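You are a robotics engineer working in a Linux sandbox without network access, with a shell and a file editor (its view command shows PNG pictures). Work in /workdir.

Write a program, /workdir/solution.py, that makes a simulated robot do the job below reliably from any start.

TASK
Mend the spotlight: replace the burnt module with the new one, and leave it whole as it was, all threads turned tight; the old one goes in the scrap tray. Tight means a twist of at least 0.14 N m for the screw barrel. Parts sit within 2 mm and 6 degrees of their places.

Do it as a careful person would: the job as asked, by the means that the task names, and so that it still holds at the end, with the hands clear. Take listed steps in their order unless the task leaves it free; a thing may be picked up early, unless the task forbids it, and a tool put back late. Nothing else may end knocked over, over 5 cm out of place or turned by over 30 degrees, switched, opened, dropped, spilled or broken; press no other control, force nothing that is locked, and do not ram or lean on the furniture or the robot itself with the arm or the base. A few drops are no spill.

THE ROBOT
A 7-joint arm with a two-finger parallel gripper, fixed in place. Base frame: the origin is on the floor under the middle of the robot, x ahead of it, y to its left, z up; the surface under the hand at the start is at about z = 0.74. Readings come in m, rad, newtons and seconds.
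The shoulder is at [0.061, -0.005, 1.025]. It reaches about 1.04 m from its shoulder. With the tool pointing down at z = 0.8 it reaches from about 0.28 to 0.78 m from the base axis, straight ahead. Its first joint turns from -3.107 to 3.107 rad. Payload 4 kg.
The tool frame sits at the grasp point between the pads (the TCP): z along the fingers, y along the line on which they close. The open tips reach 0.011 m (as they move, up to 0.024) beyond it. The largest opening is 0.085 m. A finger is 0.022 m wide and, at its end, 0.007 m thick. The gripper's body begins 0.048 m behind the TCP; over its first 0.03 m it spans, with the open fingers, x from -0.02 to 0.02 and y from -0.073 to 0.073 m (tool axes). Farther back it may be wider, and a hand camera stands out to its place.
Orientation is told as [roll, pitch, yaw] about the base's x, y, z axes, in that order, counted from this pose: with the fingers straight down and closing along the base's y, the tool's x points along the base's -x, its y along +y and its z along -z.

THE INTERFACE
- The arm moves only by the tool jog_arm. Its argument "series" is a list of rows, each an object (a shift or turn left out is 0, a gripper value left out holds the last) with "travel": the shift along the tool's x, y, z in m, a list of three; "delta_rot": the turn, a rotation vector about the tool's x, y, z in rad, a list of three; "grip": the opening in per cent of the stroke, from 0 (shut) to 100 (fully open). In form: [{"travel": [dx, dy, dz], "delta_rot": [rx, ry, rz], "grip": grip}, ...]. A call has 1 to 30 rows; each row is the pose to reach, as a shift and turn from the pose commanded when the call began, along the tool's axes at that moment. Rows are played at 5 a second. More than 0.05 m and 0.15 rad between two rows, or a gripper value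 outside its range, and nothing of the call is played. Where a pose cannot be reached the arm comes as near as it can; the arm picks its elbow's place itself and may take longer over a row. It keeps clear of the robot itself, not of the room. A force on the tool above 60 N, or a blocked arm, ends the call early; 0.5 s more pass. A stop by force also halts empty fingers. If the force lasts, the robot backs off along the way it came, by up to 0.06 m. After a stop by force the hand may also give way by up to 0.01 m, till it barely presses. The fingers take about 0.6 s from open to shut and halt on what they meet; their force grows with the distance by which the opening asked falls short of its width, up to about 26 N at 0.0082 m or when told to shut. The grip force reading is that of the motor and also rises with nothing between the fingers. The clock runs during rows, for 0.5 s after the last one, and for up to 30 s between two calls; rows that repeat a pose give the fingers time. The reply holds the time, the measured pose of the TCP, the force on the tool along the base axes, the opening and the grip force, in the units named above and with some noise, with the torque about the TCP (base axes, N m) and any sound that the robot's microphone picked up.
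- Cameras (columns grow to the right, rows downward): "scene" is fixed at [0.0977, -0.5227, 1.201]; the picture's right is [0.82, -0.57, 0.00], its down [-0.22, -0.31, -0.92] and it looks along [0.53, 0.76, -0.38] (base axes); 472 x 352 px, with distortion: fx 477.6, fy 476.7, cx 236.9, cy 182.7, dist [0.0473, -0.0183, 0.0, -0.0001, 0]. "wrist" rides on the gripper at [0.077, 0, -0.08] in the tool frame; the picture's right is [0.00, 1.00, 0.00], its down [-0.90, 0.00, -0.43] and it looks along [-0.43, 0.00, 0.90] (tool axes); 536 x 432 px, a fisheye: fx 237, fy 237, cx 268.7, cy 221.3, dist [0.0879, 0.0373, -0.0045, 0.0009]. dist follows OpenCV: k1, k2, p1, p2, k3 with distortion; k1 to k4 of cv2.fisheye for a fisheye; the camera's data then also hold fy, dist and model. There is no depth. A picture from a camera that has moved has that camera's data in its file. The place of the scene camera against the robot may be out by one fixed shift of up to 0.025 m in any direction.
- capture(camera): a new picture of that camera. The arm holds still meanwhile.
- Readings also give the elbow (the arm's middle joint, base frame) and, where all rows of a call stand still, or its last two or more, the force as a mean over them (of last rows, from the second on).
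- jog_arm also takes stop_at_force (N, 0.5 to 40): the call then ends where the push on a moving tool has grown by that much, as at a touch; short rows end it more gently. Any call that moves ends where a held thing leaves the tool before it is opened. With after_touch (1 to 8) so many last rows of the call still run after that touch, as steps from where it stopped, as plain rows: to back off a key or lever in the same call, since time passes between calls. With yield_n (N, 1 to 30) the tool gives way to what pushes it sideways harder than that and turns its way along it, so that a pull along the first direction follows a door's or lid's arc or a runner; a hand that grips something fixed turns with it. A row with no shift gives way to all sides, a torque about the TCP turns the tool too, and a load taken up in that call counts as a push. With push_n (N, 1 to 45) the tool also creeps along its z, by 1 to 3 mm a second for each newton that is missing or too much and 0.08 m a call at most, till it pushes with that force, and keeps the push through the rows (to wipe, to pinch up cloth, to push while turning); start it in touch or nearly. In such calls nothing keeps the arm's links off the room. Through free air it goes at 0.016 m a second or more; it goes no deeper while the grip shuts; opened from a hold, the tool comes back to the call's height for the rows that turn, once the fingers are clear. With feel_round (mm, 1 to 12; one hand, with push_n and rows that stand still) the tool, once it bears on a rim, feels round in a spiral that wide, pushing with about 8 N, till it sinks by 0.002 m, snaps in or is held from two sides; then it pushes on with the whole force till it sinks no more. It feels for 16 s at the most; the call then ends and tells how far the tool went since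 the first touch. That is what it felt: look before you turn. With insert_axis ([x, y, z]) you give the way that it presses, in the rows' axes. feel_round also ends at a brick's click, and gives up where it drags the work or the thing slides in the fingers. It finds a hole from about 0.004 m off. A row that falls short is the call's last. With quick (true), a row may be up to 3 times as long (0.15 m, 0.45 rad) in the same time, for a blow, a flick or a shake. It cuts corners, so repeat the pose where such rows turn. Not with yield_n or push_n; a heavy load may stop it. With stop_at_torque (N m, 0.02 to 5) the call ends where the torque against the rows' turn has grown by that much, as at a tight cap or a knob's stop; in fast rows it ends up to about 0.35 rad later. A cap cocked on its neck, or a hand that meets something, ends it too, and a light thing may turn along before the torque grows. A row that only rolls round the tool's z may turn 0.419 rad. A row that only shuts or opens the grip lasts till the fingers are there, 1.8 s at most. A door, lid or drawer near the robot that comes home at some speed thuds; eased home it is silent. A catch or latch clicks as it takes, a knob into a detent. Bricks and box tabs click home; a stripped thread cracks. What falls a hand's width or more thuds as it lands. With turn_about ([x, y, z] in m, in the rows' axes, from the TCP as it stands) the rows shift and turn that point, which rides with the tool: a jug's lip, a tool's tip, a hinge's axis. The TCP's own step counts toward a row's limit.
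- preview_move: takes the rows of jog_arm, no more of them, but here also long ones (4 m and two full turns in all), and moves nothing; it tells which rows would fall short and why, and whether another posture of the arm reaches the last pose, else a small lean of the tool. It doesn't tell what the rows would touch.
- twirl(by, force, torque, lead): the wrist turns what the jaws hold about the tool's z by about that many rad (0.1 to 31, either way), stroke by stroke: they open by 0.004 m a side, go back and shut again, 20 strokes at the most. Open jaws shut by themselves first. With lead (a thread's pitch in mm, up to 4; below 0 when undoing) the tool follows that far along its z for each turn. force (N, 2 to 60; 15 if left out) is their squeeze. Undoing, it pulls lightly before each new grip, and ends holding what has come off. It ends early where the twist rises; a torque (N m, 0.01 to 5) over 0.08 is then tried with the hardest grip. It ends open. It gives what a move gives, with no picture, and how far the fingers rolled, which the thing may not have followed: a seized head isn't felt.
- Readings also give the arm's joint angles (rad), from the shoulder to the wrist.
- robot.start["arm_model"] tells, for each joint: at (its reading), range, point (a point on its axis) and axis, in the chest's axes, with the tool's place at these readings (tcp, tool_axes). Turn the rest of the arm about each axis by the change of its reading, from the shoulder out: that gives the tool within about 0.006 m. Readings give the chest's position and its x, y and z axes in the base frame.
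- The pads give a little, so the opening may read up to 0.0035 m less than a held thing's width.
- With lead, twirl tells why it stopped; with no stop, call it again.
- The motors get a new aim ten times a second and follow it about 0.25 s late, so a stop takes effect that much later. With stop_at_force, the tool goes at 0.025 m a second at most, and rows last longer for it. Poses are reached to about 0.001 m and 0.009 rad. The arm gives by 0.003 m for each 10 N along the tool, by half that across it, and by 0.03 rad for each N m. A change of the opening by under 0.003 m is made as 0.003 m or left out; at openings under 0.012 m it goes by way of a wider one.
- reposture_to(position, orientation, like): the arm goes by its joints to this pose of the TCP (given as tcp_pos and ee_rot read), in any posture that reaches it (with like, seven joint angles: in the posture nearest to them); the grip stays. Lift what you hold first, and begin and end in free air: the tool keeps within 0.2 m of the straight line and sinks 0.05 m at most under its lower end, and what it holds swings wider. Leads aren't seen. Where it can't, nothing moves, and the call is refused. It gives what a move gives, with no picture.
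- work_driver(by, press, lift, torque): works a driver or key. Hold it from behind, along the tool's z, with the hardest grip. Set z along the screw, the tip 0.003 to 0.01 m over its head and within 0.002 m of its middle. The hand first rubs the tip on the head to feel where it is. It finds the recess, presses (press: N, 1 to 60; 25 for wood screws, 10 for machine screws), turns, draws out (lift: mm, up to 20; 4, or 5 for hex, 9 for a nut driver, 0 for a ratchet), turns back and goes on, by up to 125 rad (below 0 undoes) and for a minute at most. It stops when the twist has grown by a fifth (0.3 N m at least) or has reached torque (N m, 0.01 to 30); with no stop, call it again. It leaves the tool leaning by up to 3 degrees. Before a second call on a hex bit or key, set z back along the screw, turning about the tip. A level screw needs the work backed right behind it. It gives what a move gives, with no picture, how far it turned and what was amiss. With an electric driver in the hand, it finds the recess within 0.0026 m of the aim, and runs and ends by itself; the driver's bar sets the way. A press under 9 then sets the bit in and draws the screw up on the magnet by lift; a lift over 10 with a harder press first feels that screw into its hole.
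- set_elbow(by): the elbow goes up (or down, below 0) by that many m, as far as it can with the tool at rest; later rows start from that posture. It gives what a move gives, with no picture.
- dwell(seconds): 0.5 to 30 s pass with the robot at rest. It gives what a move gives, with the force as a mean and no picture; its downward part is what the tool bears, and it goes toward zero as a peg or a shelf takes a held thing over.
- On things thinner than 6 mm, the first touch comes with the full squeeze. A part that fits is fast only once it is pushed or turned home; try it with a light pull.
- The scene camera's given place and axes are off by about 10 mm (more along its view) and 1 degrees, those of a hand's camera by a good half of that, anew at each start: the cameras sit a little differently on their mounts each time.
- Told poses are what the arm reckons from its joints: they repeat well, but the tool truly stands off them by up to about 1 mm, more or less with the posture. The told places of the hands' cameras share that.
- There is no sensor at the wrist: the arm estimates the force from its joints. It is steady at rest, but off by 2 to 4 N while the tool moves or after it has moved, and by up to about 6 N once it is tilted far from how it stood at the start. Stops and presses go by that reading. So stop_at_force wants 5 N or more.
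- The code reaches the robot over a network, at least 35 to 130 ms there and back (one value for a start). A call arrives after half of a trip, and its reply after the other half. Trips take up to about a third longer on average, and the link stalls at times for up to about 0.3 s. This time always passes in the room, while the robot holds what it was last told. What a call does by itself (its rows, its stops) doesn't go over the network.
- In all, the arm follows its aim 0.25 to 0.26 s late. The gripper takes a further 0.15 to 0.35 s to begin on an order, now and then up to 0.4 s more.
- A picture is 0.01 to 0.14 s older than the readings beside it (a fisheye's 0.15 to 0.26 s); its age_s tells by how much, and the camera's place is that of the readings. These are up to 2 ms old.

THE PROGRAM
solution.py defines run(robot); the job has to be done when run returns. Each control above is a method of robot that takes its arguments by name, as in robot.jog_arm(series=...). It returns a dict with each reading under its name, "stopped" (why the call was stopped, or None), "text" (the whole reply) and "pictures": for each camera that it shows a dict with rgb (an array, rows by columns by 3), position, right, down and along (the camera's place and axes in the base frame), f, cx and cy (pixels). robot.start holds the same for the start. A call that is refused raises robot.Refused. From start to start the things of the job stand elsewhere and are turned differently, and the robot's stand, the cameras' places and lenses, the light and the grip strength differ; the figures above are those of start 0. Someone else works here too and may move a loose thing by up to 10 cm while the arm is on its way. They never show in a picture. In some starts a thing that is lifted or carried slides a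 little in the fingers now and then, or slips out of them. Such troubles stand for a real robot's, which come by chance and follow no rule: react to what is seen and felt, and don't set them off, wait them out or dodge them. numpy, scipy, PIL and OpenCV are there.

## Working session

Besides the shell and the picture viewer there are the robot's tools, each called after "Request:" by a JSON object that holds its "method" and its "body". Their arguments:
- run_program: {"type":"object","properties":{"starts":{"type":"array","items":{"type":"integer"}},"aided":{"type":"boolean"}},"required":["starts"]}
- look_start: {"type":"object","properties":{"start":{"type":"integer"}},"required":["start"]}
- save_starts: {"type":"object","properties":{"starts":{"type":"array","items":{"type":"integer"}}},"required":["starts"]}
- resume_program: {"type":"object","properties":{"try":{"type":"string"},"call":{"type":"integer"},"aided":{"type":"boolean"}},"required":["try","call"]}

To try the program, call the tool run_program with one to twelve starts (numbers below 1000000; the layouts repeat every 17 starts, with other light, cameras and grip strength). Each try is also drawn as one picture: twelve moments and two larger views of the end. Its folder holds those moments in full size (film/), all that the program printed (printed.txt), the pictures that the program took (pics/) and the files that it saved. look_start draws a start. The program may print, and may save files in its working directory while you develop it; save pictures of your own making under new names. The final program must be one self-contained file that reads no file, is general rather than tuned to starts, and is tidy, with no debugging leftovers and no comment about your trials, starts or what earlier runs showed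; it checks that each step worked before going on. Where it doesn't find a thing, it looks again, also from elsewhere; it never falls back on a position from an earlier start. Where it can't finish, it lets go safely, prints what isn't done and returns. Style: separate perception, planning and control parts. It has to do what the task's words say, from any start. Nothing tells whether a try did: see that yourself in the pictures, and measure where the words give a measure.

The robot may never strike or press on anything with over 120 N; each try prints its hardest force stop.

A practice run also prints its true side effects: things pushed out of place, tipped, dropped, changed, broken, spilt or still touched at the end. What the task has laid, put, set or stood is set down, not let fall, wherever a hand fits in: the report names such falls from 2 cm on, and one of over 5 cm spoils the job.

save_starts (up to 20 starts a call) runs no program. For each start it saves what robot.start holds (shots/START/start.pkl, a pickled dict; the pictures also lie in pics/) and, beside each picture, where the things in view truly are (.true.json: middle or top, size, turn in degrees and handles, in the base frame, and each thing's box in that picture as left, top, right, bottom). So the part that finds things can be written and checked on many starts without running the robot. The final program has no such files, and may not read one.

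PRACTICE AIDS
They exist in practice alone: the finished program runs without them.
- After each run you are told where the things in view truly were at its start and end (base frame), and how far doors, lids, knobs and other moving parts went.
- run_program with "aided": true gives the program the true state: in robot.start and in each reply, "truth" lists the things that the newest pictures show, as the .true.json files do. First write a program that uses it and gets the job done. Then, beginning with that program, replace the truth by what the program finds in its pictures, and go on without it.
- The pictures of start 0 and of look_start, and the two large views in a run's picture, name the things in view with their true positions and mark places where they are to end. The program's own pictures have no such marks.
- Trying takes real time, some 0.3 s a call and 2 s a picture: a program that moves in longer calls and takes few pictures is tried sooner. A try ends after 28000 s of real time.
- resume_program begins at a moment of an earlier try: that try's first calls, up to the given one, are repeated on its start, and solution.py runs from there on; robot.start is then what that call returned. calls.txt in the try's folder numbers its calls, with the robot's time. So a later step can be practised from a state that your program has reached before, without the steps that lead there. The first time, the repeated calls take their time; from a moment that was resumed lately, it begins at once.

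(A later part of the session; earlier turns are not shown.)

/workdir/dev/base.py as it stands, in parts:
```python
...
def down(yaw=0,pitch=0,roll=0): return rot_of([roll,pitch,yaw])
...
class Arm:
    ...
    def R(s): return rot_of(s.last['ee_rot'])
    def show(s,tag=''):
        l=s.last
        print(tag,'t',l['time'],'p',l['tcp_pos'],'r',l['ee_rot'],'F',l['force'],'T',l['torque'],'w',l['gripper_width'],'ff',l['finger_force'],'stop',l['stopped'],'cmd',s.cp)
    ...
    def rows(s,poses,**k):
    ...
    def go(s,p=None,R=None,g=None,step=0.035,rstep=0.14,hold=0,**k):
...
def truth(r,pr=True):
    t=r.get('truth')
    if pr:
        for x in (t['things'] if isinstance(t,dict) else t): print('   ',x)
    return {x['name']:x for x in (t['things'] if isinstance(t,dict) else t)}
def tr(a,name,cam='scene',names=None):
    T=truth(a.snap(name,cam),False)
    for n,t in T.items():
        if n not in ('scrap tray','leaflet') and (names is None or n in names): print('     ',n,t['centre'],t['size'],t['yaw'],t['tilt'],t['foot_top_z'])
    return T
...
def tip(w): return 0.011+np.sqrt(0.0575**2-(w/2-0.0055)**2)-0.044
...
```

```bash
cd /workdir/runs/008*; cut -c1-160 printed.txt | head -50
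```

```text
 t 400.3 p [0.6421, 0.1292, 0.8434] r [0.003, -0.003, -1.572] F [1.1, -2.6, 0.4] T [0.47, 0.21, 0.11] w 0.0299 ff 25.8 stop stopped in row 18: the force on the 
 t 401.5 p [0.6422, 0.1292, 0.8433] r [0.003, -0.002, -1.572] F [1.2, -2.3, 1.9] T [0.46, 0.22, 0.12] w 0.0299 ff 26.0 stop None cmd [0.6421 0.1292 0.8424]
   >> ['mean force: [1.03, -2.35, 1.72]']
      module clamp [0.642, 0.13, 0.822] [0.038, 0.03, 0.009] -90.0 0 [0.817, 0.827]
 t 402.8 p [0.6422, 0.1292, 0.8432] r [0.003, -0.002, -1.572] F [0.9, -2.3, 3.7] T [0.46, 0.24, 0.12] w 0.0299 ff 25.8 stop None cmd [0.6421 0.1292 0.8414]
   >> ['mean force: [0.8, -2.35, 3.79]']
      module clamp [0.642, 0.13, 0.822] [0.038, 0.03, 0.009] -90.0 0 [0.817, 0.826]
 t 404.2 p [0.6422, 0.1293, 0.8432] r [0.003, -0.002, -1.572] F [0.4, -2.4, 5.2] T [0.47, 0.27, 0.12] w 0.0299 ff 25.3 stop None cmd [0.6421 0.1292 0.8404]
   >> ['mean force: [0.31, -2.4, 5.33]']
      module clamp [0.642, 0.13, 0.822] [0.038, 0.03, 0.009] -90.0 0 [0.817, 0.826]
 t 405.6 p [0.6423, 0.1293, 0.8432] r [0.005, -0.002, -1.572] F [-0.3, -2.4, 6.9] T [0.47, 0.28, 0.12] w 0.0299 ff 26.1 stop None cmd [0.6421 0.1292 0.8394]
   >> ['mean force: [-0.23, -2.44, 6.91]']
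      module clamp [0.642, 0.13, 0.822] [0.038, 0.03, 0.009] -90.0 0 [0.817, 0.826]
 t 406.9 p [0.6423, 0.1293, 0.8431] r [0.005, -0.002, -1.571] F [-0.7, -2.5, 8.6] T [0.47, 0.29, 0.15] w 0.0299 ff 25.8 stop None cmd [0.6421 0.1292 0.8384]
   >> ['mean force: [-0.76, -2.5, 8.5]']
      module clamp [0.642, 0.13, 0.822] [0.038, 0.03, 0.009] -90.0 0 [0.817, 0.826]
 t 408.3 p [0.6423, 0.1293, 0.8431] r [0.005, -0.002, -1.571] F [-1.3, -2.6, 10.0] T [0.47, 0.29, 0.15] w 0.0299 ff 25.6 stop None cmd [0.6421 0.1292 0.8374]
   >> ['mean force: [-1.28, -2.58, 10.07]']
      module clamp [0.642, 0.13, 0.822] [0.038, 0.03, 0.009] -90.0 0 [0.817, 0.826]
 t 409.6 p [0.6423, 0.1293, 0.8431] r [0.005, -0.002, -1.571] F [-1.7, -2.6, 11.6] T [0.45, 0.32, 0.17] w 0.0299 ff 26.1 stop None cmd [0.6421 0.1292 0.8364]
   >> ['mean force: [-1.79, -2.63, 11.56]']
      module clamp [0.642, 0.13, 0.822] [0.038, 0.03, 0.009] -90.0 0 [0.817, 0.826]
 t 411.0 p [0.6424, 0.1293, 0.843] r [0.005, 0.0, -1.571] F [-2.3, -2.5, 13.0] T [0.44, 0.32, 0.16] w 0.0299 ff 25.7 stop None cmd [0.6421 0.1292 0.8354]
   >> ['mean force: [-2.31, -2.67, 13.12]']
      module clamp [0.642, 0.13, 0.822] [0.038, 0.03, 0.009] -90.0 1 [0.817, 0.826]
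 t 412.3 p [0.6424, 0.1293, 0.843] r [0.007, 0.0, -1.571] F [-2.8, -2.7, 14.6] T [0.45, 0.33, 0.18] w 0.0299 ff 25.6 stop None cmd [0.6421 0.1292 0.8344]
   >> ['mean force: [-2.81, -2.74, 14.62]']
      module clamp [0.642, 0.13, 0.822] [0.038, 0.03, 0.009] -90.0 1 [0.817, 0.826]
 t 413.7 p [0.6425, 0.1293, 0.8429] r [0.007, 0.0, -1.571] F [-3.3, -2.8, 16.1] T [0.46, 0.34, 0.19] w 0.0299 ff 26.0 stop None cmd [0.6421 0.1292 0.8334]
   >> ['mean force: [-3.32, -2.8, 16.06]']
      module clamp [0.643, 0.13, 0.822] [0.038, 0.03, 0.009] -90.0 1 [0.817, 0.826]
 t 415.1 p [0.6422, 0.1294, 0.8419] r [0.003, -0.002, -1.571] F [-3.3, -2.3, 16.2] T [0.34, 0.35, 0.12] w 0.0299 ff 25.8 stop None cmd [0.6421 0.1292 0.8324]
   >> ['mean force: [-3.45, -2.35, 16.37]', 'heard: snap']
      module clamp [0.642, 0.13, 0.821] [0.038, 0.03, 0.009] -90.0 0 [0.816, 0.825]
 t 416.4 p [0.6423, 0.1294, 0.8417] r [0.003, -0.002, -1.571] F [-3.7, -2.2, 18.0] T [0.35, 0.37, 0.15] w 0.0299 ff 25.6 stop None cmd [0.6421 0.1292 0.8314]
   >> ['mean force: [-3.81, -2.27, 17.85]']
      module clamp [0.642, 0.13, 0.821] [0.038, 0.03, 0.009] -90.0 0 [0.816, 0.825]
 t 417.9 p [0.6423, 0.1294, 0.8416] r [0.005, -0.002, -1.571] F [-2.9, -2.4, 14.7] T [0.39, 0.32, 0.2] w 0.0299 ff 25.6 stop None cmd [0.6421 0.1292 0.8329]
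   >> ['mean force: [-2.92, -2.36, 14.77]']
      module clamp [0.642, 0.13, 0.821] [0.038, 0.03, 0.009] -90.0 0 [0.816, 0.825]
      spotlight body [0.642, 0.13, 0.784] [0.062, 0.062, 0.076] -90.0 0 [0.746, 0.822]
 t 419.3 p [0.6423, 0.1293, 0.8415] r [0.005, 0.0, -1.571] F [-2.5, -2.3, 13.3] T [0.41, 0.25, 0.17] w 0.0299 ff 25.6 stop None cmd [0.6421 0.1292 0.8344]
   >> ['mean force: [-2.49, -2.4, 13.23]']
      module clamp [0.642, 0.13, 0.821] [0.038, 0.03, 0.009] -90.0 0 [0.816, 0.825]
      spotlight body [0.642, 0.13, 0.784] [0.062, 0.062, 0.076] -90.0 0 [0.746, 0.822]
 t 420.6 p [0.6423, 0.1293, 0.8414] r [0.007, 0.0, -1.571] F [-1.6, -2.4, 9.9] T [0.41, 0.15, 0.18] w 0.0299 ff 25.9 stop None cmd [0.6421 0.1292 0.8359]
   >> ['mean force: [-1.7, -2.38, 10.12]']
      module clamp [0.642, 0.13, 0.821] [0.038, 0.03, 0.009] -90.0 0 [0.816, 0.825]
      spotlight body [0.642, 0.13, 0.784] [0.062, 0.062, 0.076] -90.0 0 [0.746, 0.822]
 t 422.0 p [0.6424, 0.1293, 0.8414] r [0.007, 0.0, -1.571] F [-0.4, -2.3, 6.7] T [0.46, 0.09, 0.18] w 0.0299 ff 25.6 stop None cmd [0.6421 0.1292 0.8374]
```

```bash
cd /workdir; awk '$2>277 && $2<283' runs/006_start0/calls.txt; awk '$2>416 && $2<427' runs/008_start0/calls.txt; cat >> dev/base.py <<'E'
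def extra(a):
    x=[l for l in a.last['text'].split('\n') if not l.startswith(('time','tcp','ee_','force','torque','gripper','finger_','joint','elbow','chest','mean'))]
    if x: print('   >>',x, [k for k in a.last if k not in ('stopped', 'text', 'time', 'tcp_pos', 'ee_rot', 'force', 'torque', 'gripper_width', 'finger_force', 'joint angles', 'elbow', "joints allow a turn about the tool's z of", 'chest position', 'chest axes', 'truth', 'pictures','mean force')])
E
cat > dev/e2.py <<'E'
def run(robot):
    a=Arm(robot); a.show()
    p=a.cp
    for i in range(1,13):
        a.go(p+[0,0,0.001*i],hold=2); a.show(); extra(a); tr(a,'x','wrist',['module clamp','spotlight body'])
E
cat dev/base.py dev/e2.py > solution.py
```

```text
179 277.7 s jog_arm
180 277.9 s capture
181 279.6 s jog_arm
182 279.7 s capture
183 281.8 s jog_arm
296 416.4 s jog_arm
297 416.7 s capture
298 417.9 s jog_arm
299 418.0 s capture
300 419.3 s jog_arm
301 419.4 s capture
302 420.6 s jog_arm
303 420.7 s capture
304 422.0 s jog_arm
305 422.1 s capture
306 423.3 s jog_arm
307 423.4 s capture
308 424.7 s jog_arm
309 424.8 s capture
310 426.0 s jog_arm
311 426.1 s capture
```

Request:
{"method": "resume_program", "body": {"try": "006_start0", "call": 181, "aided": true}}

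```text
start 0: the program ran to its end; ended at 298 s after 24 calls; force stops 0; side effects: spot clamp is still touched; picture: runs/009_start0/film.png
truly, at the start (base frame, m): module middle [0.602, 0.33, 0.759], turned -90.0 degrees; frosted lens middle [0.642, 0.13, 0.852], turned -90.0 degrees; screw barrel middle [0.642, 0.13, 0.829], turned -90.0 degrees; scrap tray top [0.549, -0.117, 0.744], turned -114.0 degrees; spotlight body middle [0.642, 0.13, 0.784], turned -90.0 degrees
truly, at the end (base frame, m): module middle [0.602, 0.33, 0.759], turned -90.0 degrees; reflector cup middle [0.5, 0.33, 0.756], turned -89.0 degrees; frosted lens middle [0.5, 0.231, 0.746], turned -89.0 degrees; module clamp middle [0.642, 0.13, 0.833], turned -90.0 degrees; screw barrel middle [0.499, 0.131, 0.773], turned -85.0 degrees; burnt module middle [0.642, 0.13, 0.827], turned -90.0 degrees; scrap tray top [0.549, -0.117, 0.744], turned -114.0 degrees; spotlight body middle [0.642, 0.13, 0.796], turned -90.0 degrees; leaflet middle [0.851, 0.18, 0.873], turned -94.0 degrees; scrap tray middle [0.549, -0.117, 0.755], turned -114.0 degrees
.8 stop None cmd [0.6421 0.1301 0.8455]
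      module clamp [0.642, 0.13, 0.826] [0.038, 0.03, 0.009] -90.0 0 [0.821, 0.83]
      spotlight body [0.642, 0.13, 0.789] [0.062, 0.062, 0.076] -90.0 0 [0.751, 0.827]
 t 289.3 p [0.6419, 0.1302, 0.8466] r [-0.002, -0.002, -1.569] F [0.9, -3.3, -5.8] T [0.4, 0.04, 0.11] w 0.0299 ff 26.4 stop None cmd [0.6421 0.1301 0.8465]
      module clamp [0.642, 0.13, 0.827] [0.038, 0.03, 0.009] -90.0 0 [0.822, 0.831]
      spotlight body [0.642, 0.13, 0.79] [0.062, 0.062, 0.076] -90.0 0 [0.752, 0.828]
 t 290.7 p [0.642, 0.13, 0.8474] r [-0.002, -0.002, -1.569] F [1.1, -3.0, -5.6] T [0.38, 0.07, 0.09] w 0.0299 ff 25.8 stop None cmd [0.6421 0.1301 0.8475]
      module clamp [0.642, 0.13, 0.828] [0.038, 0.03, 0.009] -90.0 0 [0.823, 0.832]
      spotlight body [0.642, 0.13, 0.791] [0.062, 0.062, 0.076] -90.0 0 [0.753, 0.829]
 t 292.0 p [0.6421, 0.1304, 0.8483] r [-0.002, -0.002, -1.569] F [1.5, -3.1, -5.2] T [0.3, 0.14, 0.12] w 0.0299 ff 25.3 stop None cmd [0.6421 0.1301 0.8485]
      module clamp [0.642, 0.13, 0.828] [0.038, 0.03, 0.009] -90.0 0 [0.824, 0.833]
      spotlight body [0.642, 0.13, 0.792] [0.062, 0.062, 0.076] -90.0 0 [0.754, 0.83]
 t 293.4 p [0.642, 0.13, 0.8493] r [-0.002, -0.002, -1.569] F [1.9, -2.8, -5.7] T [0.37, 0.21, 0.05] w 0.0299 ff 25.6 stop None cmd [0.6421 0.1301 0.8495]
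      module clamp [0.642, 0.13, 0.83] [0.038, 0.03, 0.009] -90.0 0 [0.825, 0.834]
      spotlight body [0.642, 0.13, 0.793] [0.062, 0.062, 0.076] -90.0 0 [0.755, 0.831]
 t 294.7 p [0.6418, 0.1301, 0.8508] r [-0.002, -0.002, -1.569] F [1.9, -3.3, -6.1] T [0.46, 0.2, -0.02] w 0.0299 ff 25.6 stop None cmd [0.6421 0.1301 0.8505]
      module clamp [0.642, 0.13, 0.831] [0.038, 0.03, 0.009] -90.0 0 [0.826, 0.835]
      spotlight body [0.642, 0.13, 0.794] [0.062, 0.062, 0.076] -90.0 0 [0.756, 0.832]
 t 296.1 p [0.642, 0.1301, 0.8514] r [-0.002, -0.002, -1.569] F [2.2, -3.2, -5.7] T [0.4, 0.2, 0.07] w 0.0299 ff 25.7 stop None cmd [0.6421 0.1301 0.8515]
      module clamp [0.642, 0.13, 0.832] [0.038, 0.03, 0.009] -90.0 0 [0.827, 0.836]
      spotlight body [0.642, 0.13, 0.795] [0.062, 0.062, 0.076] -90.0 0 [0.757, 0.833]
 t 297.4 p [0.6419, 0.1301, 0.8526] r [-0.002, -0.002, -1.569] F [1.7, -3.4, -5.5] T [0.57, 0.11, -0.04] w 0.0299 ff 25.3 stop None cmd [0.6421 0.1301 0.8525]
      module clamp [0.642, 0.13, 0.833] [0.038, 0.03, 0.009] -90.0 0 [0.828, 0.837]
      spotlight body [0.642, 0.13, 0.796] [0.062, 0.062, 0.076] -90.0 0 [0.758, 0.834]
```

```bash
cd /workdir/runs/009*; cut -c1-140 printed.txt | head -20
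```

```text
 t 280.4 p [0.6421, 0.1301, 0.8405] r [-0.002, -0.002, -1.569] F [1.7, -2.9, -1.4] T [0.4, 0.12, 0.23] w 0.0299 ff 25.8 stop None cmd [0.642
 t 282.4 p [0.6419, 0.1301, 0.8407] r [-0.002, -0.002, -1.569] F [1.0, -2.6, -3.7] T [0.35, 0.03, 0.26] w 0.0299 ff 25.5 stop None cmd [0.64
      module clamp [0.641, 0.13, 0.821] [0.038, 0.03, 0.009] -90.0 0 [0.816, 0.826]
      spotlight body [0.641, 0.13, 0.784] [0.062, 0.062, 0.076] -90.0 0 [0.746, 0.822]
 t 283.7 p [0.6419, 0.1301, 0.8427] r [-0.002, -0.002, -1.569] F [1.3, -3.0, -5.7] T [0.36, 0.16, 0.14] w 0.0299 ff 26.1 stop None cmd [0.64
      module clamp [0.642, 0.13, 0.823] [0.038, 0.03, 0.009] -90.0 0 [0.818, 0.827]
      spotlight body [0.642, 0.13, 0.786] [0.062, 0.062, 0.076] -90.0 0 [0.748, 0.824]
 t 285.1 p [0.6419, 0.1301, 0.8433] r [-0.002, -0.002, -1.569] F [1.4, -3.0, -5.7] T [0.36, 0.17, 0.13] w 0.0299 ff 25.7 stop None cmd [0.64
      module clamp [0.642, 0.13, 0.824] [0.038, 0.03, 0.009] -90.0 0 [0.819, 0.828]
      spotlight body [0.642, 0.13, 0.787] [0.062, 0.062, 0.076] -90.0 0 [0.749, 0.825]
 t 286.4 p [0.642, 0.1302, 0.8448] r [-0.002, -0.002, -1.569] F [1.3, -3.5, -5.4] T [0.45, 0.24, 0.06] w 0.0299 ff 25.7 stop None cmd [0.642
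      module clamp [0.642, 0.13, 0.825] [0.038, 0.03, 0.009] -90.0 0 [0.82, 0.829]
      spotlight body [0.642, 0.13, 0.788] [0.062, 0.062, 0.076] -90.0 0 [0.75, 0.826]
 t 287.9 p [0.6422, 0.1301, 0.8456] r [-0.002, -0.002, -1.569] F [1.3, -3.6, -5.6] T [0.45, 0.26, 0.07] w 0.0299 ff 25.8 stop None cmd [0.64
      module clamp [0.642, 0.13, 0.826] [0.038, 0.03, 0.009] -90.0 0 [0.821, 0.83]
      spotlight body [0.642, 0.13, 0.789] [0.062, 0.062, 0.076] -90.0 0 [0.751, 0.827]
 t 289.3 p [0.6419, 0.1302, 0.8466] r [-0.002, -0.002, -1.569] F [0.9, -3.3, -5.8] T [0.4, 0.04, 0.11] w 0.0299 ff 26.4 stop None cmd [0.642
      module clamp [0.642, 0.13, 0.827] [0.038, 0.03, 0.009] -90.0 0 [0.822, 0.831]
      spotlight body [0.642, 0.13, 0.79] [0.062, 0.062, 0.076] -90.0 0 [0.752, 0.828]
 t 290.7 p [0.642, 0.13, 0.8474] r [-0.002, -0.002, -1.569] F [1.1, -3.0, -5.6] T [0.38, 0.07, 0.09] w 0.0299 ff 25.8 stop None cmd [0.6421 
```

```bash
cd /workdir; cat > dev/e2.py <<'E'
def st(a,tag):
    T=truth(a.r.capture(camera='wrist'),False); l=a.last
    b=T['spotlight body']; c=T['module clamp']
    print(tag,'p',l['tcp_pos'],'F',l.get('mean force',l['force']),'body',b['centre'],b['tilt'],'clamp',c['centre'],c['tilt'],l.get('heard'),l['stopped'] and l['stopped'][:40])
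    return T
def run(robot):
    a=Arm(robot); a.show()
    p=a.cp.copy(); R=a.cR.copy()
    def reset():
        a.go(p+[0,0,0.002],R,step=0.002); a.go(p-[0,0,0.013],R,step=0.002,hold=2); st(a,' push'); a.go(p,R,step=0.003,hold=2); st(a,' rest')
    for sp in (0.002,0.002,0.005):
        a.go(p+[0,0,0.005],step=sp,hold=2); st(a,f'pull {sp}'); reset()
    for lat in ([0.002,0,0],[0,0.002,0],[0.004,0,0]):
        a.go(p+lat,hold=2); st(a,f'lat {lat}')
        for i in range(1,7):
            a.go(p+lat+[0,0,0.001*i],hold=2); st(a,f'  up {i}')
        reset()
E
cat dev/base.py dev/e2.py > solution.py
```

```text
(no output)
```

Request:
{"method": "resume_program", "body": {"try": "006_start0", "call": 181, "aided": true}}

```text
start 0: the program ran to its end; ended at 350 s after 78 calls; force stops 0; side effects: spot clamp is still touched; picture: runs/010_start0/film.png
truly, at the start (base frame, m): module middle [0.602, 0.33, 0.759], turned -90.0 degrees; frosted lens middle [0.642, 0.13, 0.852], turned -90.0 degrees; screw barrel middle [0.642, 0.13, 0.829], turned -90.0 degrees; scrap tray top [0.549, -0.117, 0.744], turned -114.0 degrees; spotlight body middle [0.642, 0.13, 0.784], turned -90.0 degrees
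truly, at the end (base frame, m): module middle [0.602, 0.33, 0.759], turned -90.0 degrees; reflector cup middle [0.5, 0.33, 0.756], turned -89.0 degrees; frosted lens middle [0.5, 0.231, 0.746], turned -89.0 degrees; module clamp middle [0.642, 0.13, 0.821], turned -90.0 degrees; screw barrel middle [0.499, 0.131, 0.773], turned -85.0 degrees; burnt module middle [0.642, 0.13, 0.815], turned -90.0 degrees; scrap tray top [0.549, -0.117, 0.744], turned -114.0 degrees; spotlight body middle [0.642, 0.13, 0.784], turned -90.0 degrees; leaflet middle [0.851, 0.18, 0.873], turned -94.0 degrees; scrap tray middle [0.549, -0.117, 0.755], turned -114.0 degrees
1304, 0.8404] F [-4.64, -6.08, 17.82] body [0.642, 0.13, 0.784] 0 clamp [0.642, 0.13, 0.821] 0 None None
 rest p [0.642, 0.1306, 0.8405] F [2.53, -4.4, -0.27] body [0.642, 0.131, 0.784] 0 clamp [0.642, 0.131, 0.821] 0 None None
lat [0, 0.002, 0] p [0.642, 0.1312, 0.8404] F [2.29, -5.91, 0.38] body [0.642, 0.131, 0.784] 0 clamp [0.642, 0.131, 0.821] 0 None None
  up 1 p [0.6419, 0.1315, 0.8405] F [2.61, -6.03, -1.21] body [0.642, 0.131, 0.784] 1 clamp [0.642, 0.131, 0.821] 1 None None
  up 2 p [0.6417, 0.1317, 0.8406] F [2.45, -6.07, -3.1] body [0.641, 0.131, 0.784] 1 clamp [0.641, 0.132, 0.821] 1 None None
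  up 3 p [0.6419, 0.132, 0.842] F [1.79, -6.01, -5.14] body [0.642, 0.131, 0.786] 1 clamp [0.642, 0.132, 0.823] 1 None None
  up 4 p [0.642, 0.1322, 0.8424] F [2.24, -5.89, -5.26] body [0.642, 0.131, 0.786] 1 clamp [0.642, 0.132, 0.823] 1 None None
  up 5 p [0.6421, 0.1319, 0.844] F [1.99, -4.07, -5.08] body [0.642, 0.131, 0.788] 1 clamp [0.642, 0.132, 0.825] 1 None None
  up 6 p [0.6419, 0.1319, 0.8445] F [2.26, -5.05, -5.42] body [0.642, 0.131, 0.788] 1 clamp [0.642, 0.132, 0.825] 1 None None
 push p [0.6425, 0.1304, 0.8403] F [-5.33, -4.32, 17.03] body [0.642, 0.13, 0.784] 0 clamp [0.642, 0.13, 0.821] 0 None None
 rest p [0.6423, 0.1309, 0.8405] F [1.6, -2.78, -0.15] body [0.642, 0.131, 0.784] 0 clamp [0.642, 0.131, 0.821] 0 None None
lat [0.004, 0, 0] p [0.6438, 0.1309, 0.8407] F [-2.33, -3.1, 1.53] body [0.643, 0.131, 0.785] 1 clamp [0.643, 0.131, 0.821] 1 None None
  up 1 p [0.6439, 0.131, 0.8407] F [-1.83, -2.65, -0.41] body [0.643, 0.131, 0.785] 1 clamp [0.643, 0.131, 0.821] 1 None None
  up 2 p [0.6441, 0.1311, 0.8409] F [-1.71, -2.38, -2.05] body [0.643, 0.131, 0.785] 1 clamp [0.644, 0.131, 0.821] 1 None None
  up 3 p [0.6444, 0.1312, 0.8414] F [-1.6, -1.83, -3.98] body [0.643, 0.131, 0.785] 1 clamp [0.644, 0.131, 0.822] 1 None None
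  up 4 p [0.6444, 0.1312, 0.8415] F [-1.64, -1.75, -4.06] body [0.643, 0.131, 0.785] 1 clamp [0.644, 0.131, 0.822] 1 None None
  up 5 p [0.6443, 0.1305, 0.8435] F [-1.8, -1.46, -6.01] body [0.643, 0.13, 0.787] 1 clamp [0.644, 0.13, 0.824] 1 None None
  up 6 p [0.6444, 0.1306, 0.8444] F [-2.23, -1.76, -6.25] body [0.643, 0.13, 0.788] 1 clamp [0.644, 0.131, 0.825] 1 None None
 push p [0.6428, 0.1301, 0.8402] F [-4.38, -5.06, 15.25] body [0.642, 0.13, 0.784] 0 clamp [0.642, 0.13, 0.821] 0 None None
 rest p [0.642, 0.1306, 0.8401] F [2.65, -3.04, -1.77] body [0.642, 0.13, 0.784] 0 clamp [0.642, 0.13, 0.821] 0 None None
```

```bash
cd /workdir/runs/010*; cut -c1-170 printed.txt | head -17
```

```text
 t 280.4 p [0.6421, 0.1301, 0.8405] r [-0.002, -0.002, -1.569] F [1.7, -2.9, -1.4] T [0.4, 0.12, 0.23] w 0.0299 ff 25.8 stop None cmd [0.6421 0.1301 0.8405]
pull 0.002 p [0.6418, 0.1309, 0.8461] F [2.49, -3.31, -1.1] body [0.641, 0.13, 0.784] 0 clamp [0.641, 0.131, 0.826] 0 pop None
 push p [0.6422, 0.1304, 0.8404] F [-4.62, -6.6, 19.55] body [0.642, 0.13, 0.784] 0 clamp [0.642, 0.13, 0.821] 0 snap None
 rest p [0.6422, 0.1304, 0.8404] F [2.26, -4.47, 1.09] body [0.642, 0.13, 0.784] 0 clamp [0.642, 0.13, 0.821] 0 None None
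pull 0.002 p [0.6421, 0.1302, 0.8443] F [2.25, -3.89, -3.69] body [0.642, 0.13, 0.788] 0 clamp [0.641, 0.13, 0.824] 0 None None
 push p [0.6425, 0.1306, 0.8404] F [-4.43, -6.62, 17.82] body [0.642, 0.13, 0.784] 0 clamp [0.642, 0.13, 0.821] 0 None None
 rest p [0.6426, 0.1306, 0.8404] F [2.54, -4.8, -0.77] body [0.642, 0.13, 0.784] 0 clamp [0.642, 0.13, 0.821] 0 None None
pull 0.005 p [0.6418, 0.1307, 0.844] F [1.86, -4.87, -5.67] body [0.641, 0.131, 0.788] 0 clamp [0.641, 0.131, 0.825] 0 None None
 push p [0.6422, 0.1311, 0.8403] F [-5.42, -6.86, 16.08] body [0.642, 0.131, 0.784] 0 clamp [0.642, 0.131, 0.821] 0 None None
 rest p [0.642, 0.1308, 0.8403] F [2.52, -4.12, -2.61] body [0.642, 0.13, 0.784] 0 clamp [0.642, 0.13, 0.821] 0 None None
lat [0.002, 0, 0] p [0.643, 0.1307, 0.8403] F [0.44, -4.61, -1.46] body [0.642, 0.131, 0.784] 0 clamp [0.643, 0.131, 0.821] 0 None None
  up 1 p [0.6433, 0.1305, 0.8405] F [0.26, -3.48, -3.68] body [0.643, 0.13, 0.784] 0 clamp [0.643, 0.13, 0.821] 0 None None
  up 2 p [0.6434, 0.1303, 0.8407] F [0.51, -4.46, -6.63] body [0.643, 0.13, 0.785] 1 clamp [0.643, 0.13, 0.821] 0 None None
  up 3 p [0.6436, 0.1309, 0.8422] F [0.81, -4.9, -6.49] body [0.643, 0.13, 0.786] 1 clamp [0.643, 0.131, 0.823] 1 None None
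  up 4 p [0.6434, 0.131, 0.8431] F [1.01, -4.85, -6.22] body [0.643, 0.13, 0.787] 1 clamp [0.643, 0.131, 0.823] 1 None None
  up 5 p [0.6435, 0.1307, 0.8444] F [1.65, -4.64, -5.79] body [0.643, 0.13, 0.788] 1 clamp [0.643, 0.131, 0.825] 1 None None
  up 6 p [0.6435, 0.1306, 0.8451] F [2.0, -4.5, -6.03] body [0.643, 0.13, 0.789] 1 clamp [0.643, 0.131, 0.825] 1 None None
```

```bash
cd /workdir; cat >> dev/base.py <<'E'
def st(a,tag):
    T=truth(a.r.capture(camera='wrist'),False); l=a.last
    b=T['spotlight body']; c=T['module clamp']
    print(tag,l['tcp_pos'],'F',l.get('mean force',l['force']),'T',l['torque'],'body',b['centre'][2],b['tilt'],b['yaw'],'clamp',c['centre'][2],c['tilt'],l.get('heard'),l['stopped'] and l['stopped'][:40])
    return T
E
cat > dev/e2.py <<'E'
def run(robot):
    a=Arm(robot); a.show()
    p=a.cp.copy(); R=a.cR.copy()
    def reset(push):
        a.go(p+[0,0,0.002],R,step=0.002)
        if push: a.go(p-[0,0,0.013],R,step=0.002,hold=2); st(a,' push')
        a.go(p,R,step=0.003,hold=2); st(a,' rest')
    for rv in ([0,0,0.05],[0,0,0.05],[0,0,0.1],[0.05,0,0],[0.1,0,0],[0,0.08,0]):
        a.go(p,R@Rot.from_rotvec(rv).as_matrix(),rstep=0.02,hold=2); st(a,f'rot {rv}'); popped=bool(a.last.get('heard'))
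        for i in range(1,7):
            if popped: break
            a.go(p+[0,0,0.001*i],hold=2); st(a,f'  up {i}'); popped=bool(a.last.get('heard'))
        reset(popped)
E
cat dev/base.py dev/e2.py > solution.py
```

```text
(no output)
```

Request:
{"method": "resume_program", "body": {"try": "006_start0", "call": 181, "aided": true}}

```text
start 0: the program ran to its end; ended at 342 s after 72 calls; force stops 0; side effects: spot clamp is still touched; picture: runs/011_start0/film.png
truly, at the start (base frame, m): module middle [0.602, 0.33, 0.759], turned -90.0 degrees; frosted lens middle [0.642, 0.13, 0.852], turned -90.0 degrees; screw barrel middle [0.642, 0.13, 0.829], turned -90.0 degrees; scrap tray top [0.549, -0.117, 0.744], turned -114.0 degrees; spotlight body middle [0.642, 0.13, 0.784], turned -90.0 degrees
truly, at the end (base frame, m): module middle [0.602, 0.33, 0.759], turned -90.0 degrees; reflector cup middle [0.5, 0.33, 0.756], turned -89.0 degrees; frosted lens middle [0.5, 0.231, 0.746], turned -89.0 degrees; module clamp middle [0.642, 0.131, 0.822], turned -90.0 degrees; screw barrel middle [0.499, 0.131, 0.773], turned -85.0 degrees; burnt module middle [0.642, 0.131, 0.814], turned -89.0 degrees; scrap tray top [0.549, -0.117, 0.744], turned -114.0 degrees; spotlight body middle [0.641, 0.131, 0.784], turned -90.0 degrees; leaflet middle [0.851, 0.18, 0.873], turned -94.0 degrees; scrap tray middle [0.549, -0.117, 0.755], turned -114.0 degrees
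[0.6431, 0.1298, 0.8411] F [5.74, -3.41, -6.28] T [0.49, -0.22, 0.26] body 0.785 1 -90.0 clamp 0.822 1 None None
  up 4 [0.643, 0.1298, 0.8413] F [5.27, -3.98, -7.75] T [0.47, -0.22, 0.23] body 0.785 1 -90.0 clamp 0.822 1 None None
  up 5 [0.643, 0.1298, 0.8418] F [5.14, -3.99, -8.54] T [0.46, -0.26, 0.25] body 0.786 1 -90.0 clamp 0.822 1 None None
  up 6 [0.6428, 0.1297, 0.8433] F [4.47, -4.77, -9.26] T [0.55, -0.21, 0.31] body 0.787 1 -90.0 clamp 0.824 1 None None
 rest [0.6413, 0.131, 0.8408] F [0.12, -4.43, -1.79] T [0.47, 0.17, 0.28] body 0.785 1 -90.0 clamp 0.821 1 None None
rot [0.1, 0, 0] [0.6448, 0.1303, 0.8413] F [6.51, -4.22, -2.29] T [0.31, -0.12, 0.25] body 0.785 1 -90.0 clamp 0.821 1 None None
  up 1 [0.6447, 0.1301, 0.8414] F [7.58, -3.65, -3.47] T [0.36, -0.13, 0.23] body 0.785 1 -90.0 clamp 0.821 1 None None
  up 2 [0.6445, 0.1301, 0.8415] F [7.19, -4.23, -4.97] T [0.35, -0.13, 0.21] body 0.785 1 -90.0 clamp 0.822 1 None None
  up 3 [0.6443, 0.13, 0.8419] F [7.07, -4.26, -5.9] T [0.37, -0.19, 0.22] body 0.785 1 -90.0 clamp 0.822 1 None None
  up 4 [0.6435, 0.1298, 0.8421] F [6.67, -4.51, -7.14] T [0.42, -0.22, 0.28] body 0.785 1 -90.0 clamp 0.822 1 None None
  up 5 [0.6433, 0.1296, 0.8424] F [6.48, -3.99, -7.3] T [0.43, -0.15, 0.27] body 0.786 1 -90.0 clamp 0.822 1 None None
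  up 6 [0.643, 0.1297, 0.8429] F [5.69, -4.73, -7.86] T [0.4, -0.11, 0.26] body 0.786 1 -90.0 clamp 0.823 1 None None
 rest [0.6413, 0.1309, 0.8422] F [-1.24, -2.28, -2.34] T [0.34, 0.41, 0.12] body 0.785 1 -91.0 clamp 0.821 1 None None
rot [0, 0.08, 0] [0.6425, 0.1292, 0.8416] F [3.01, -5.78, 0.57] T [0.11, 0.26, 0.23] body 0.784 0 -91.0 clamp 0.821 0 None None
  up 1 [0.6424, 0.1293, 0.8416] F [3.13, -5.92, -0.85] T [0.15, 0.16, 0.23] body 0.784 0 -91.0 clamp 0.821 0 None None
  up 2 [0.6422, 0.1291, 0.8415] F [3.57, -6.06, -2.36] T [0.18, 0.19, 0.22] body 0.784 0 -91.0 clamp 0.821 0 None None
  up 3 [0.6421, 0.129, 0.8416] F [3.13, -5.54, -3.77] T [0.21, 0.23, 0.2] body 0.784 0 -91.0 clamp 0.821 0 None None
  up 4 [0.642, 0.129, 0.8417] F [3.66, -5.61, -5.12] T [0.29, 0.25, 0.31] body 0.784 0 -91.0 clamp 0.821 0 None None
  up 5 [0.6416, 0.1291, 0.8419] F [3.73, -5.66, -6.21] T [0.33, 0.22, 0.32] body 0.784 1 -91.0 clamp 0.821 1 None None
  up 6 [0.6412, 0.1292, 0.8427] F [4.0, -5.15, -6.91] T [0.34, 0.11, 0.24] body 0.785 1 -91.0 clamp 0.822 1 None None
 rest [0.6419, 0.131, 0.843] F [0.54, -4.01, 2.75] T [0.7, 0.2, 0.17] body 0.784 0 -90.0 clamp 0.822 4 None None
```

```bash
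cd /workdir/runs/011*; cut -c1-170 printed.txt | head -24
```

```text
 t 280.4 p [0.6421, 0.1301, 0.8405] r [-0.002, -0.002, -1.569] F [1.7, -2.9, -1.4] T [0.4, 0.12, 0.23] w 0.0299 ff 25.8 stop None cmd [0.6421 0.1301 0.8405]
rot [0, 0, 0.05] [0.6423, 0.1305, 0.8404] F [2.46, -2.51, -0.73] T [0.36, 0.43, 0.14] body 0.784 0 -91.0 clamp 0.821 0 pop None
 push [0.6423, 0.1302, 0.8403] F [-3.52, -6.06, 18.47] T [0.49, 0.54, 0.09] body 0.784 0 -91.0 clamp 0.821 0 snap None
 rest [0.6418, 0.1304, 0.8403] F [3.55, -4.05, 0.58] T [0.54, 0.34, 0.12] body 0.784 0 -90.0 clamp 0.821 0 None None
rot [0, 0, 0.05] [0.6421, 0.1303, 0.8402] F [2.98, -2.61, 0.66] T [0.43, 0.25, 0.21] body 0.784 0 -91.0 clamp 0.821 0 pop None
 push [0.6423, 0.1303, 0.8401] F [-3.07, -6.12, 18.66] T [0.54, 0.54, 0.03] body 0.784 0 -91.0 clamp 0.821 0 snap None
 rest [0.642, 0.1305, 0.8401] F [3.74, -4.73, -0.56] T [0.54, 0.19, 0.1] body 0.784 0 -91.0 clamp 0.821 0 None None
rot [0, 0, 0.1] [0.6424, 0.1308, 0.8426] F [0.58, -5.87, 2.54] T [0.69, 0.19, 0.88] body 0.784 0 -91.0 clamp 0.823 0 pop None
 push [0.6424, 0.1307, 0.8401] F [-4.58, -2.61, 16.76] T [0.21, 0.24, 0.11] body 0.784 0 -91.0 clamp 0.821 0 snap None
 rest [0.6425, 0.1307, 0.8401] F [0.81, -1.8, -1.14] T [0.24, -0.02, 0.15] body 0.784 0 -91.0 clamp 0.821 0 None None
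rot [0.05, 0, 0] [0.6438, 0.1302, 0.8408] F [5.4, -3.34, -3.76] T [0.41, -0.27, 0.18] body 0.785 1 -91.0 clamp 0.821 1 None None
  up 1 [0.6437, 0.1298, 0.841] F [5.52, -3.48, -4.99] T [0.44, -0.21, 0.25] body 0.785 1 -90.0 clamp 0.822 1 None None
  up 2 [0.6437, 0.1298, 0.841] F [5.36, -3.59, -4.93] T [0.42, -0.15, 0.24] body 0.785 1 -90.0 clamp 0.822 1 None None
  up 3 [0.6431, 0.1298, 0.8411] F [5.74, -3.41, -6.28] T [0.49, -0.22, 0.26] body 0.785 1 -90.0 clamp 0.822 1 None None
  up 4 [0.643, 0.1298, 0.8413] F [5.27, -3.98, -7.75] T [0.47, -0.22, 0.23] body 0.785 1 -90.0 clamp 0.822 1 None None
  up 5 [0.643, 0.1298, 0.8418] F [5.14, -3.99, -8.54] T [0.46, -0.26, 0.25] body 0.786 1 -90.0 clamp 0.822 1 None None
  up 6 [0.6428, 0.1297, 0.8433] F [4.47, -4.77, -9.26] T [0.55, -0.21, 0.31] body 0.787 1 -90.0 clamp 0.824 1 None None
 rest [0.6413, 0.131, 0.8408] F [0.12, -4.43, -1.79] T [0.47, 0.17, 0.28] body 0.785 1 -90.0 clamp 0.821 1 None None
rot [0.1, 0, 0] [0.6448, 0.1303, 0.8413] F [6.51, -4.22, -2.29] T [0.31, -0.12, 0.25] body 0.785 1 -90.0 clamp 0.821 1 None None
  up 1 [0.6447, 0.1301, 0.8414] F [7.58, -3.65, -3.47] T [0.36, -0.13, 0.23] body 0.785 1 -90.0 clamp 0.821 1 None None
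  up 2 [0.6445, 0.1301, 0.8415] F [7.19, -4.23, -4.97] T [0.35, -0.13, 0.21] body 0.785 1 -90.0 clamp 0.822 1 None None
  up 3 [0.6443, 0.13, 0.8419] F [7.07, -4.26, -5.9] T [0.37, -0.19, 0.22] body 0.785 1 -90.0 clamp 0.822 1 None None
  up 4 [0.6435, 0.1298, 0.8421] F [6.67, -4.51, -7.14] T [0.42, -0.22, 0.28] body 0.785 1 -90.0 clamp 0.822 1 None None
  up 5 [0.6433, 0.1296, 0.8424] F [6.48, -3.99, -7.3] T [0.43, -0.15, 0.27] body 0.786 1 -90.0 clamp 0.822 1 None None
```

```bash
cd /workdir; cat > dev/e2.py <<'E'
def pk(a,c,ztip,w,yaw,name,tn):
    z=ztip+tip(w)
    a.go([c[0],c[1],max(a.cp[2],0.88)],down(yaw))
    a.go([c[0],c[1],z+0.03],down(yaw),g=(w+0.012)/0.085*100); a.go([c[0],c[1],z],step=0.01)
    a.go(g=0); 
    a.go([c[0],c[1],z+0.03],step=0.01);
    return z
def ins(a,c,z,w,name,tn,h=0.014,push=0.017):
    a.go([a.cp[0],a.cp[1],z+h+0.02])
    a.go([c[0],c[1],z+h+0.02]); a.go([c[0],c[1],z+h]);
    a.go([c[0],c[1],z-0.003],step=0.001 if h<0.02 else 0.004,stop_at_force=6);print('dz',a.p[2]-z); extra(a); tr(a,name+'p1','wrist',[tn])
    a.go([c[0],c[1],z-push],step=0.002,hold=2); a.show('push'); extra(a); tr(a,name+'p1','wrist',[tn])
    a.go([c[0],c[1],z],step=0.004); extra(a)
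    a.go(g=(w+0.012)/0.085*100); a.go([c[0],c[1],z+0.03]); tr(a,name+'p2','wrist',[tn,'spotlight body'])
    a.go([c[0],c[1],0.9])
def run(robot):
    a=Arm(robot)
    c=np.array([0.642,0.13])
    a.cp=np.array([0.6421,0.1292,0.8314]); a.go(a.cp+[0,0,0.009],step=0.003); extra(a); a.go(g=50); extra(a); a.go([c[0],c[1],0.9]); tr(a,'x','wrist',['module clamp'])
    z=pk(a,[0.5005,0.33],0.760,0.046,0,'cup','reflector cup'); ins(a,c,z+0.818-0.74,0.046,'cup','reflector cup')
    z=pk(a,[0.5,0.2313],0.745,0.047,0,'lens','frosted lens'); ins(a,c,z+0.845-0.74,0.047,'lens','frosted lens')
    z=pk(a,[0.499,0.131],0.765,0.058,0,'barrel','screw barrel'); ins(a,c,z+0.801-0.74,0.058,'barrel','screw barrel',0.065,0.004)
    a.go([c[0],c[1],0.84],step=0.01)
    for i in range(6):
        a.go(g=0)
        a.rows([([c[0],c[1],0.84-0.001-0.00075*k/22],down(-np.pi*k/22),None) for k in range(1,23)]); a.show('turn'); extra(a)
        a.go(g=82)
        tr(a,f's{i}','wrist',names=['screw barrel'])
        a.rows([([c[0],c[1],0.84],down(-np.pi),None)])
        a.rows([([c[0],c[1],0.84],down(-np.pi+np.pi*k/8),None) for k in range(1,9)])
    a.go(g=0)
    for k in range(1,32):
        a.go([c[0],c[1],0.8395],down(-0.1*k),hold=2); l=a.last; T=truth(a.r.capture(camera='wrist'),False)
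        print(k,l['ee_rot'][2],l['torque'],l.get('heard'),l['stopped'],T['screw barrel']['yaw'],T['screw barrel']['centre'][2],T['spotlight body']['yaw'],T['frosted lens']['yaw'])
E
cat dev/base.py dev/e2.py > solution.py
```

```text
(no output)
```

Request:
{"method": "resume_program", "body": {"try": "008_start0", "call": 296, "aided": true}}

```text
start 0: the program ran to its end; ended at 617 s after 155 calls; force stops 0; side effects: spot barrel is still touched; picture: runs/012_start0/film.png
truly, at the start (base frame, m): module middle [0.602, 0.33, 0.759], turned -90.0 degrees; frosted lens middle [0.642, 0.13, 0.852], turned -90.0 degrees; screw barrel middle [0.642, 0.13, 0.829], turned -90.0 degrees; scrap tray top [0.549, -0.117, 0.744], turned -114.0 degrees; spotlight body middle [0.642, 0.13, 0.784], turned -90.0 degrees
truly, at the end (base frame, m): frosted lens middle [0.642, 0.13, 0.852], turned -89.0 degrees; screw barrel middle [0.642, 0.13, 0.829], turned -86.0 degrees; burnt module middle [0.551, -0.118, 0.745], turned -90.0 degrees; scrap tray top [0.549, -0.117, 0.744], turned -114.0 degrees; spotlight body middle [0.642, 0.13, 0.784], turned -91.0 degrees; leaflet middle [0.851, 0.18, 0.873], turned -94.0 degrees; scrap tray middle [0.549, -0.117, 0.755], turned -114.0 degrees
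 screw barrel [0.642, 0.13, 0.831] [0.058, 0.058, 0.066] -85.0 0 [0.798, 0.864]
turn t 554.4 p [0.6427, 0.1299, 0.8392] r [-0.002, -0.003, -3.138] F [0.5, -4.6, 1.2] T [0.71, 0.28, 0.21] w 0.0581 ff 25.7 stop None cmd [0.642  0.13   0.8382]
      screw barrel [0.642, 0.13, 0.83] [0.058, 0.058, 0.066] 95.0 0 [0.797, 0.863]
turn t 566.7 p [0.6419, 0.1302, 0.8393] r [0.002, 0.0, -3.136] F [-2.5, -4.8, 2.2] T [0.65, 0.12, 0.41] w 0.0581 ff 25.3 stop None cmd [0.642  0.13   0.8382]
      screw barrel [0.642, 0.13, 0.829] [0.058, 0.058, 0.066] -85.0 0 [0.796, 0.862]
1 -0.08 [0.62, 0.34, 0.55] None None -86.0 0.829 -91.0 -90.0
2 -0.185 [0.34, 0.35, 0.53] None None -86.0 0.829 -91.0 -90.0
3 -0.29 [0.57, 0.18, 0.46] None None -86.0 0.829 -91.0 -90.0
4 -0.381 [0.52, 0.17, 0.69] None None -86.0 0.829 -91.0 -90.0
5 -0.482 [0.31, 0.09, 0.36] None None -86.0 0.829 -91.0 -90.0
6 -0.579 [0.59, 0.0, 0.53] None None -86.0 0.829 -91.0 -90.0
7 -0.681 [0.41, 0.31, 0.82] None None -86.0 0.829 -91.0 -90.0
8 -0.789 [0.78, 0.25, 0.25] None None -86.0 0.829 -91.0 -90.0
9 -0.88 [0.57, 0.4, 0.65] None None -86.0 0.829 -91.0 -90.0
10 -0.988 [0.6, 0.24, 0.53] None None -86.0 0.829 -91.0 -90.0
11 -1.086 [0.72, -0.01, 0.41] None None -86.0 0.829 -91.0 -90.0
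12 -1.183 [0.59, 0.11, 0.78] None None -86.0 0.829 -91.0 -90.0
13 -1.288 [0.66, 0.25, 0.39] None None -86.0 0.829 -91.0 -90.0
14 -1.384 [0.7, 0.04, 0.41] None None -86.0 0.829 -91.0 -90.0
15 -1.483 [0.39, 0.15, 0.53] None None -86.0 0.829 -91.0 -90.0
16 -1.59 [0.27, 0.13, 0.44] None None -86.0 0.829 -91.0 -90.0
17 -1.674 [0.52, 0.05, 0.83] None None -86.0 0.829 -91.0 -90.0
18 -1.787 [0.89, 0.06, 0.44] None None -86.0 0.829 -91.0 -90.0
19 -1.887 [0.69, 0.06, 0.32] None None -86.0 0.829 -91.0 -90.0
20 -1.978 [0.33, 0.21, 0.79] None None -86.0 0.829 -91.0 -90.0
21 -2.087 [0.44, 0.04, 0.36] None None -86.0 0.829 -91.0 -90.0
22 -2.18 [0.5, 0.12, 0.62] None None -86.0 0.829 -91.0 -90.0
23 -2.283 [0.62, 0.11, 0.57] None None -86.0 0.829 -91.0 -89.0
24 -2.386 [0.44, 0.33, 0.41] None None -86.0 0.829 -91.0 -89.0
25 -2.479 [0.58, 0.07, 0.78] None None -86.0 0.829 -91.0 -89.0
26 -2.587 [0.83, 0.45, 0.37] None None -86.0 0.829 -91.0 -89.0
27 -2.681 [0.39, 0.24, 0.5] None None -86.0 0.829 -91.0 -89.0
28 -2.787 [0.59, 0.31, 0.53] None None -86.0 0.829 -91.0 -89.0
29 -2.889 [0.69, 0.2, 0.31] None None -86.0 0.829 -91.0 -89.0
30 -2.976 [0.74, 0.38, 0.67] None None -86.0 0.829 -91.0 -89.0
31 -3.086 [0.35, 0.44, 0.42] None None -86.0 0.829 -91.0 -89.0
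```

```bash
cd /workdir/runs/012*; cut -c1-150 printed.txt | head -34
```

```text
      module clamp [0.642, 0.13, 0.821] [0.038, 0.03, 0.009] -90.0 0 [0.816, 0.825]
dz 0.0004277442494834416
   >> ["stopped in row 18: the force on the tool changed by as much as was asked; the commanded pose now lies on the row's line, as far along as the t
      reflector cup [0.641, 0.131, 0.834] [0.046, 0.046, 0.031] -89.0 0 [0.818, 0.849]
push t 442.0 p [0.6425, 0.1306, 0.8585] r [0.004, -0.009, 0.0] F [-4.1, -5.3, 22.8] T [0.64, 0.48, 0.12] w 0.0459 ff 25.8 stop None cmd [0.642  0.13  
      reflector cup [0.642, 0.131, 0.834] [0.046, 0.046, 0.031] -89.0 0 [0.818, 0.849]
      reflector cup [0.641, 0.13, 0.834] [0.046, 0.046, 0.031] -89.0 0 [0.818, 0.849]
      spotlight body [0.641, 0.13, 0.784] [0.062, 0.062, 0.076] -90.0 0 [0.746, 0.822]
dz 0.000790019227251082
   >> ["stopped in row 18: the force on the tool changed by as much as was asked; the commanded pose now lies on the row's line, as far along as the t
      frosted lens [0.643, 0.13, 0.852] [0.047, 0.047, 0.013] -89.0 0 [0.845, 0.858]
push t 467.0 p [0.6436, 0.1296, 0.8695] r [0.002, -0.008, -0.002] F [-4.5, -4.7, 19.9] T [0.46, 0.43, 0.23] w 0.0469 ff 25.8 stop None cmd [0.642  0.1
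      frosted lens [0.644, 0.13, 0.852] [0.047, 0.047, 0.013] -89.0 1 [0.845, 0.859]
      frosted lens [0.642, 0.131, 0.852] [0.047, 0.047, 0.013] -89.0 0 [0.845, 0.858]
      spotlight body [0.642, 0.131, 0.784] [0.062, 0.062, 0.076] -90.0 0 [0.746, 0.822]
dz -0.00017856705360774772
   >> ["stopped in row 17: the force on the tool changed by as much as was asked; the commanded pose now lies on the row's line, as far along as the t
      screw barrel [0.642, 0.131, 0.834] [0.058, 0.058, 0.066] -85.0 0 [0.801, 0.867]
push t 490.9 p [0.6424, 0.1304, 0.8453] r [0.002, -0.002, -0.002] F [-1.2, -3.6, 6.3] T [0.41, 0.4, 0.13] w 0.0581 ff 26.0 stop None cmd [0.642  0.13 
      screw barrel [0.642, 0.131, 0.834] [0.058, 0.058, 0.066] -85.0 0 [0.801, 0.867]
      screw barrel [0.642, 0.131, 0.834] [0.058, 0.058, 0.066] -85.0 0 [0.801, 0.867]
      spotlight body [0.642, 0.131, 0.784] [0.062, 0.062, 0.076] -90.0 0 [0.746, 0.822]
turn t 503.6 p [0.6423, 0.1304, 0.8392] r [0.002, 0.0, -3.141] F [0.4, -2.8, 1.7] T [0.46, 0.06, 0.23] w 0.0581 ff 26.0 stop None cmd [0.642  0.13   0
      screw barrel [0.642, 0.13, 0.833] [0.058, 0.058, 0.066] 95.0 0 [0.8, 0.866]
turn t 516.2 p [0.642, 0.1301, 0.8397] r [-0.002, -0.002, -3.136] F [0.7, -2.3, 1.2] T [0.38, 0.2, 0.12] w 0.0581 ff 25.4 stop None cmd [0.642  0.13  
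      screw barrel [0.642, 0.13, 0.832] [0.058, 0.058, 0.066] -85.0 0 [0.799, 0.865]
turn t 528.9 p [0.6424, 0.1303, 0.8391] r [0.003, -0.002, 3.138] F [1.6, -4.4, 2.3] T [0.57, 0.42, 0.12] w 0.0581 ff 25.9 stop None cmd [0.642  0.13  
      screw barrel [0.642, 0.131, 0.831] [0.058, 0.058, 0.066] 95.0 0 [0.798, 0.864]
turn t 541.5 p [0.6422, 0.1303, 0.8398] r [0.0, 0.002, -3.136] F [1.0, -4.4, 2.3] T [0.64, 0.45, 0.22] w 0.0581 ff 25.8 stop None cmd [0.642  0.13   0
      screw barrel [0.642, 0.13, 0.831] [0.058, 0.058, 0.066] -85.0 0 [0.798, 0.864]
turn t 554.4 p [0.6427, 0.1299, 0.8392] r [-0.002, -0.003, -3.138] F [0.5, -4.6, 1.2] T [0.71, 0.28, 0.21] w 0.0581 ff 25.7 stop None cmd [0.642  0.13
      screw barrel [0.642, 0.13, 0.83] [0.058, 0.058, 0.066] 95.0 0 [0.797, 0.863]
turn t 566.7 p [0.6419, 0.1302, 0.8393] r [0.002, 0.0, -3.136] F [-2.5, -4.8, 2.2] T [0.65, 0.12, 0.41] w 0.0581 ff 25.3 stop None cmd [0.642  0.13   
      screw barrel [0.642, 0.13, 0.829] [0.058, 0.058, 0.066] -85.0 0 [0.796, 0.862]
```

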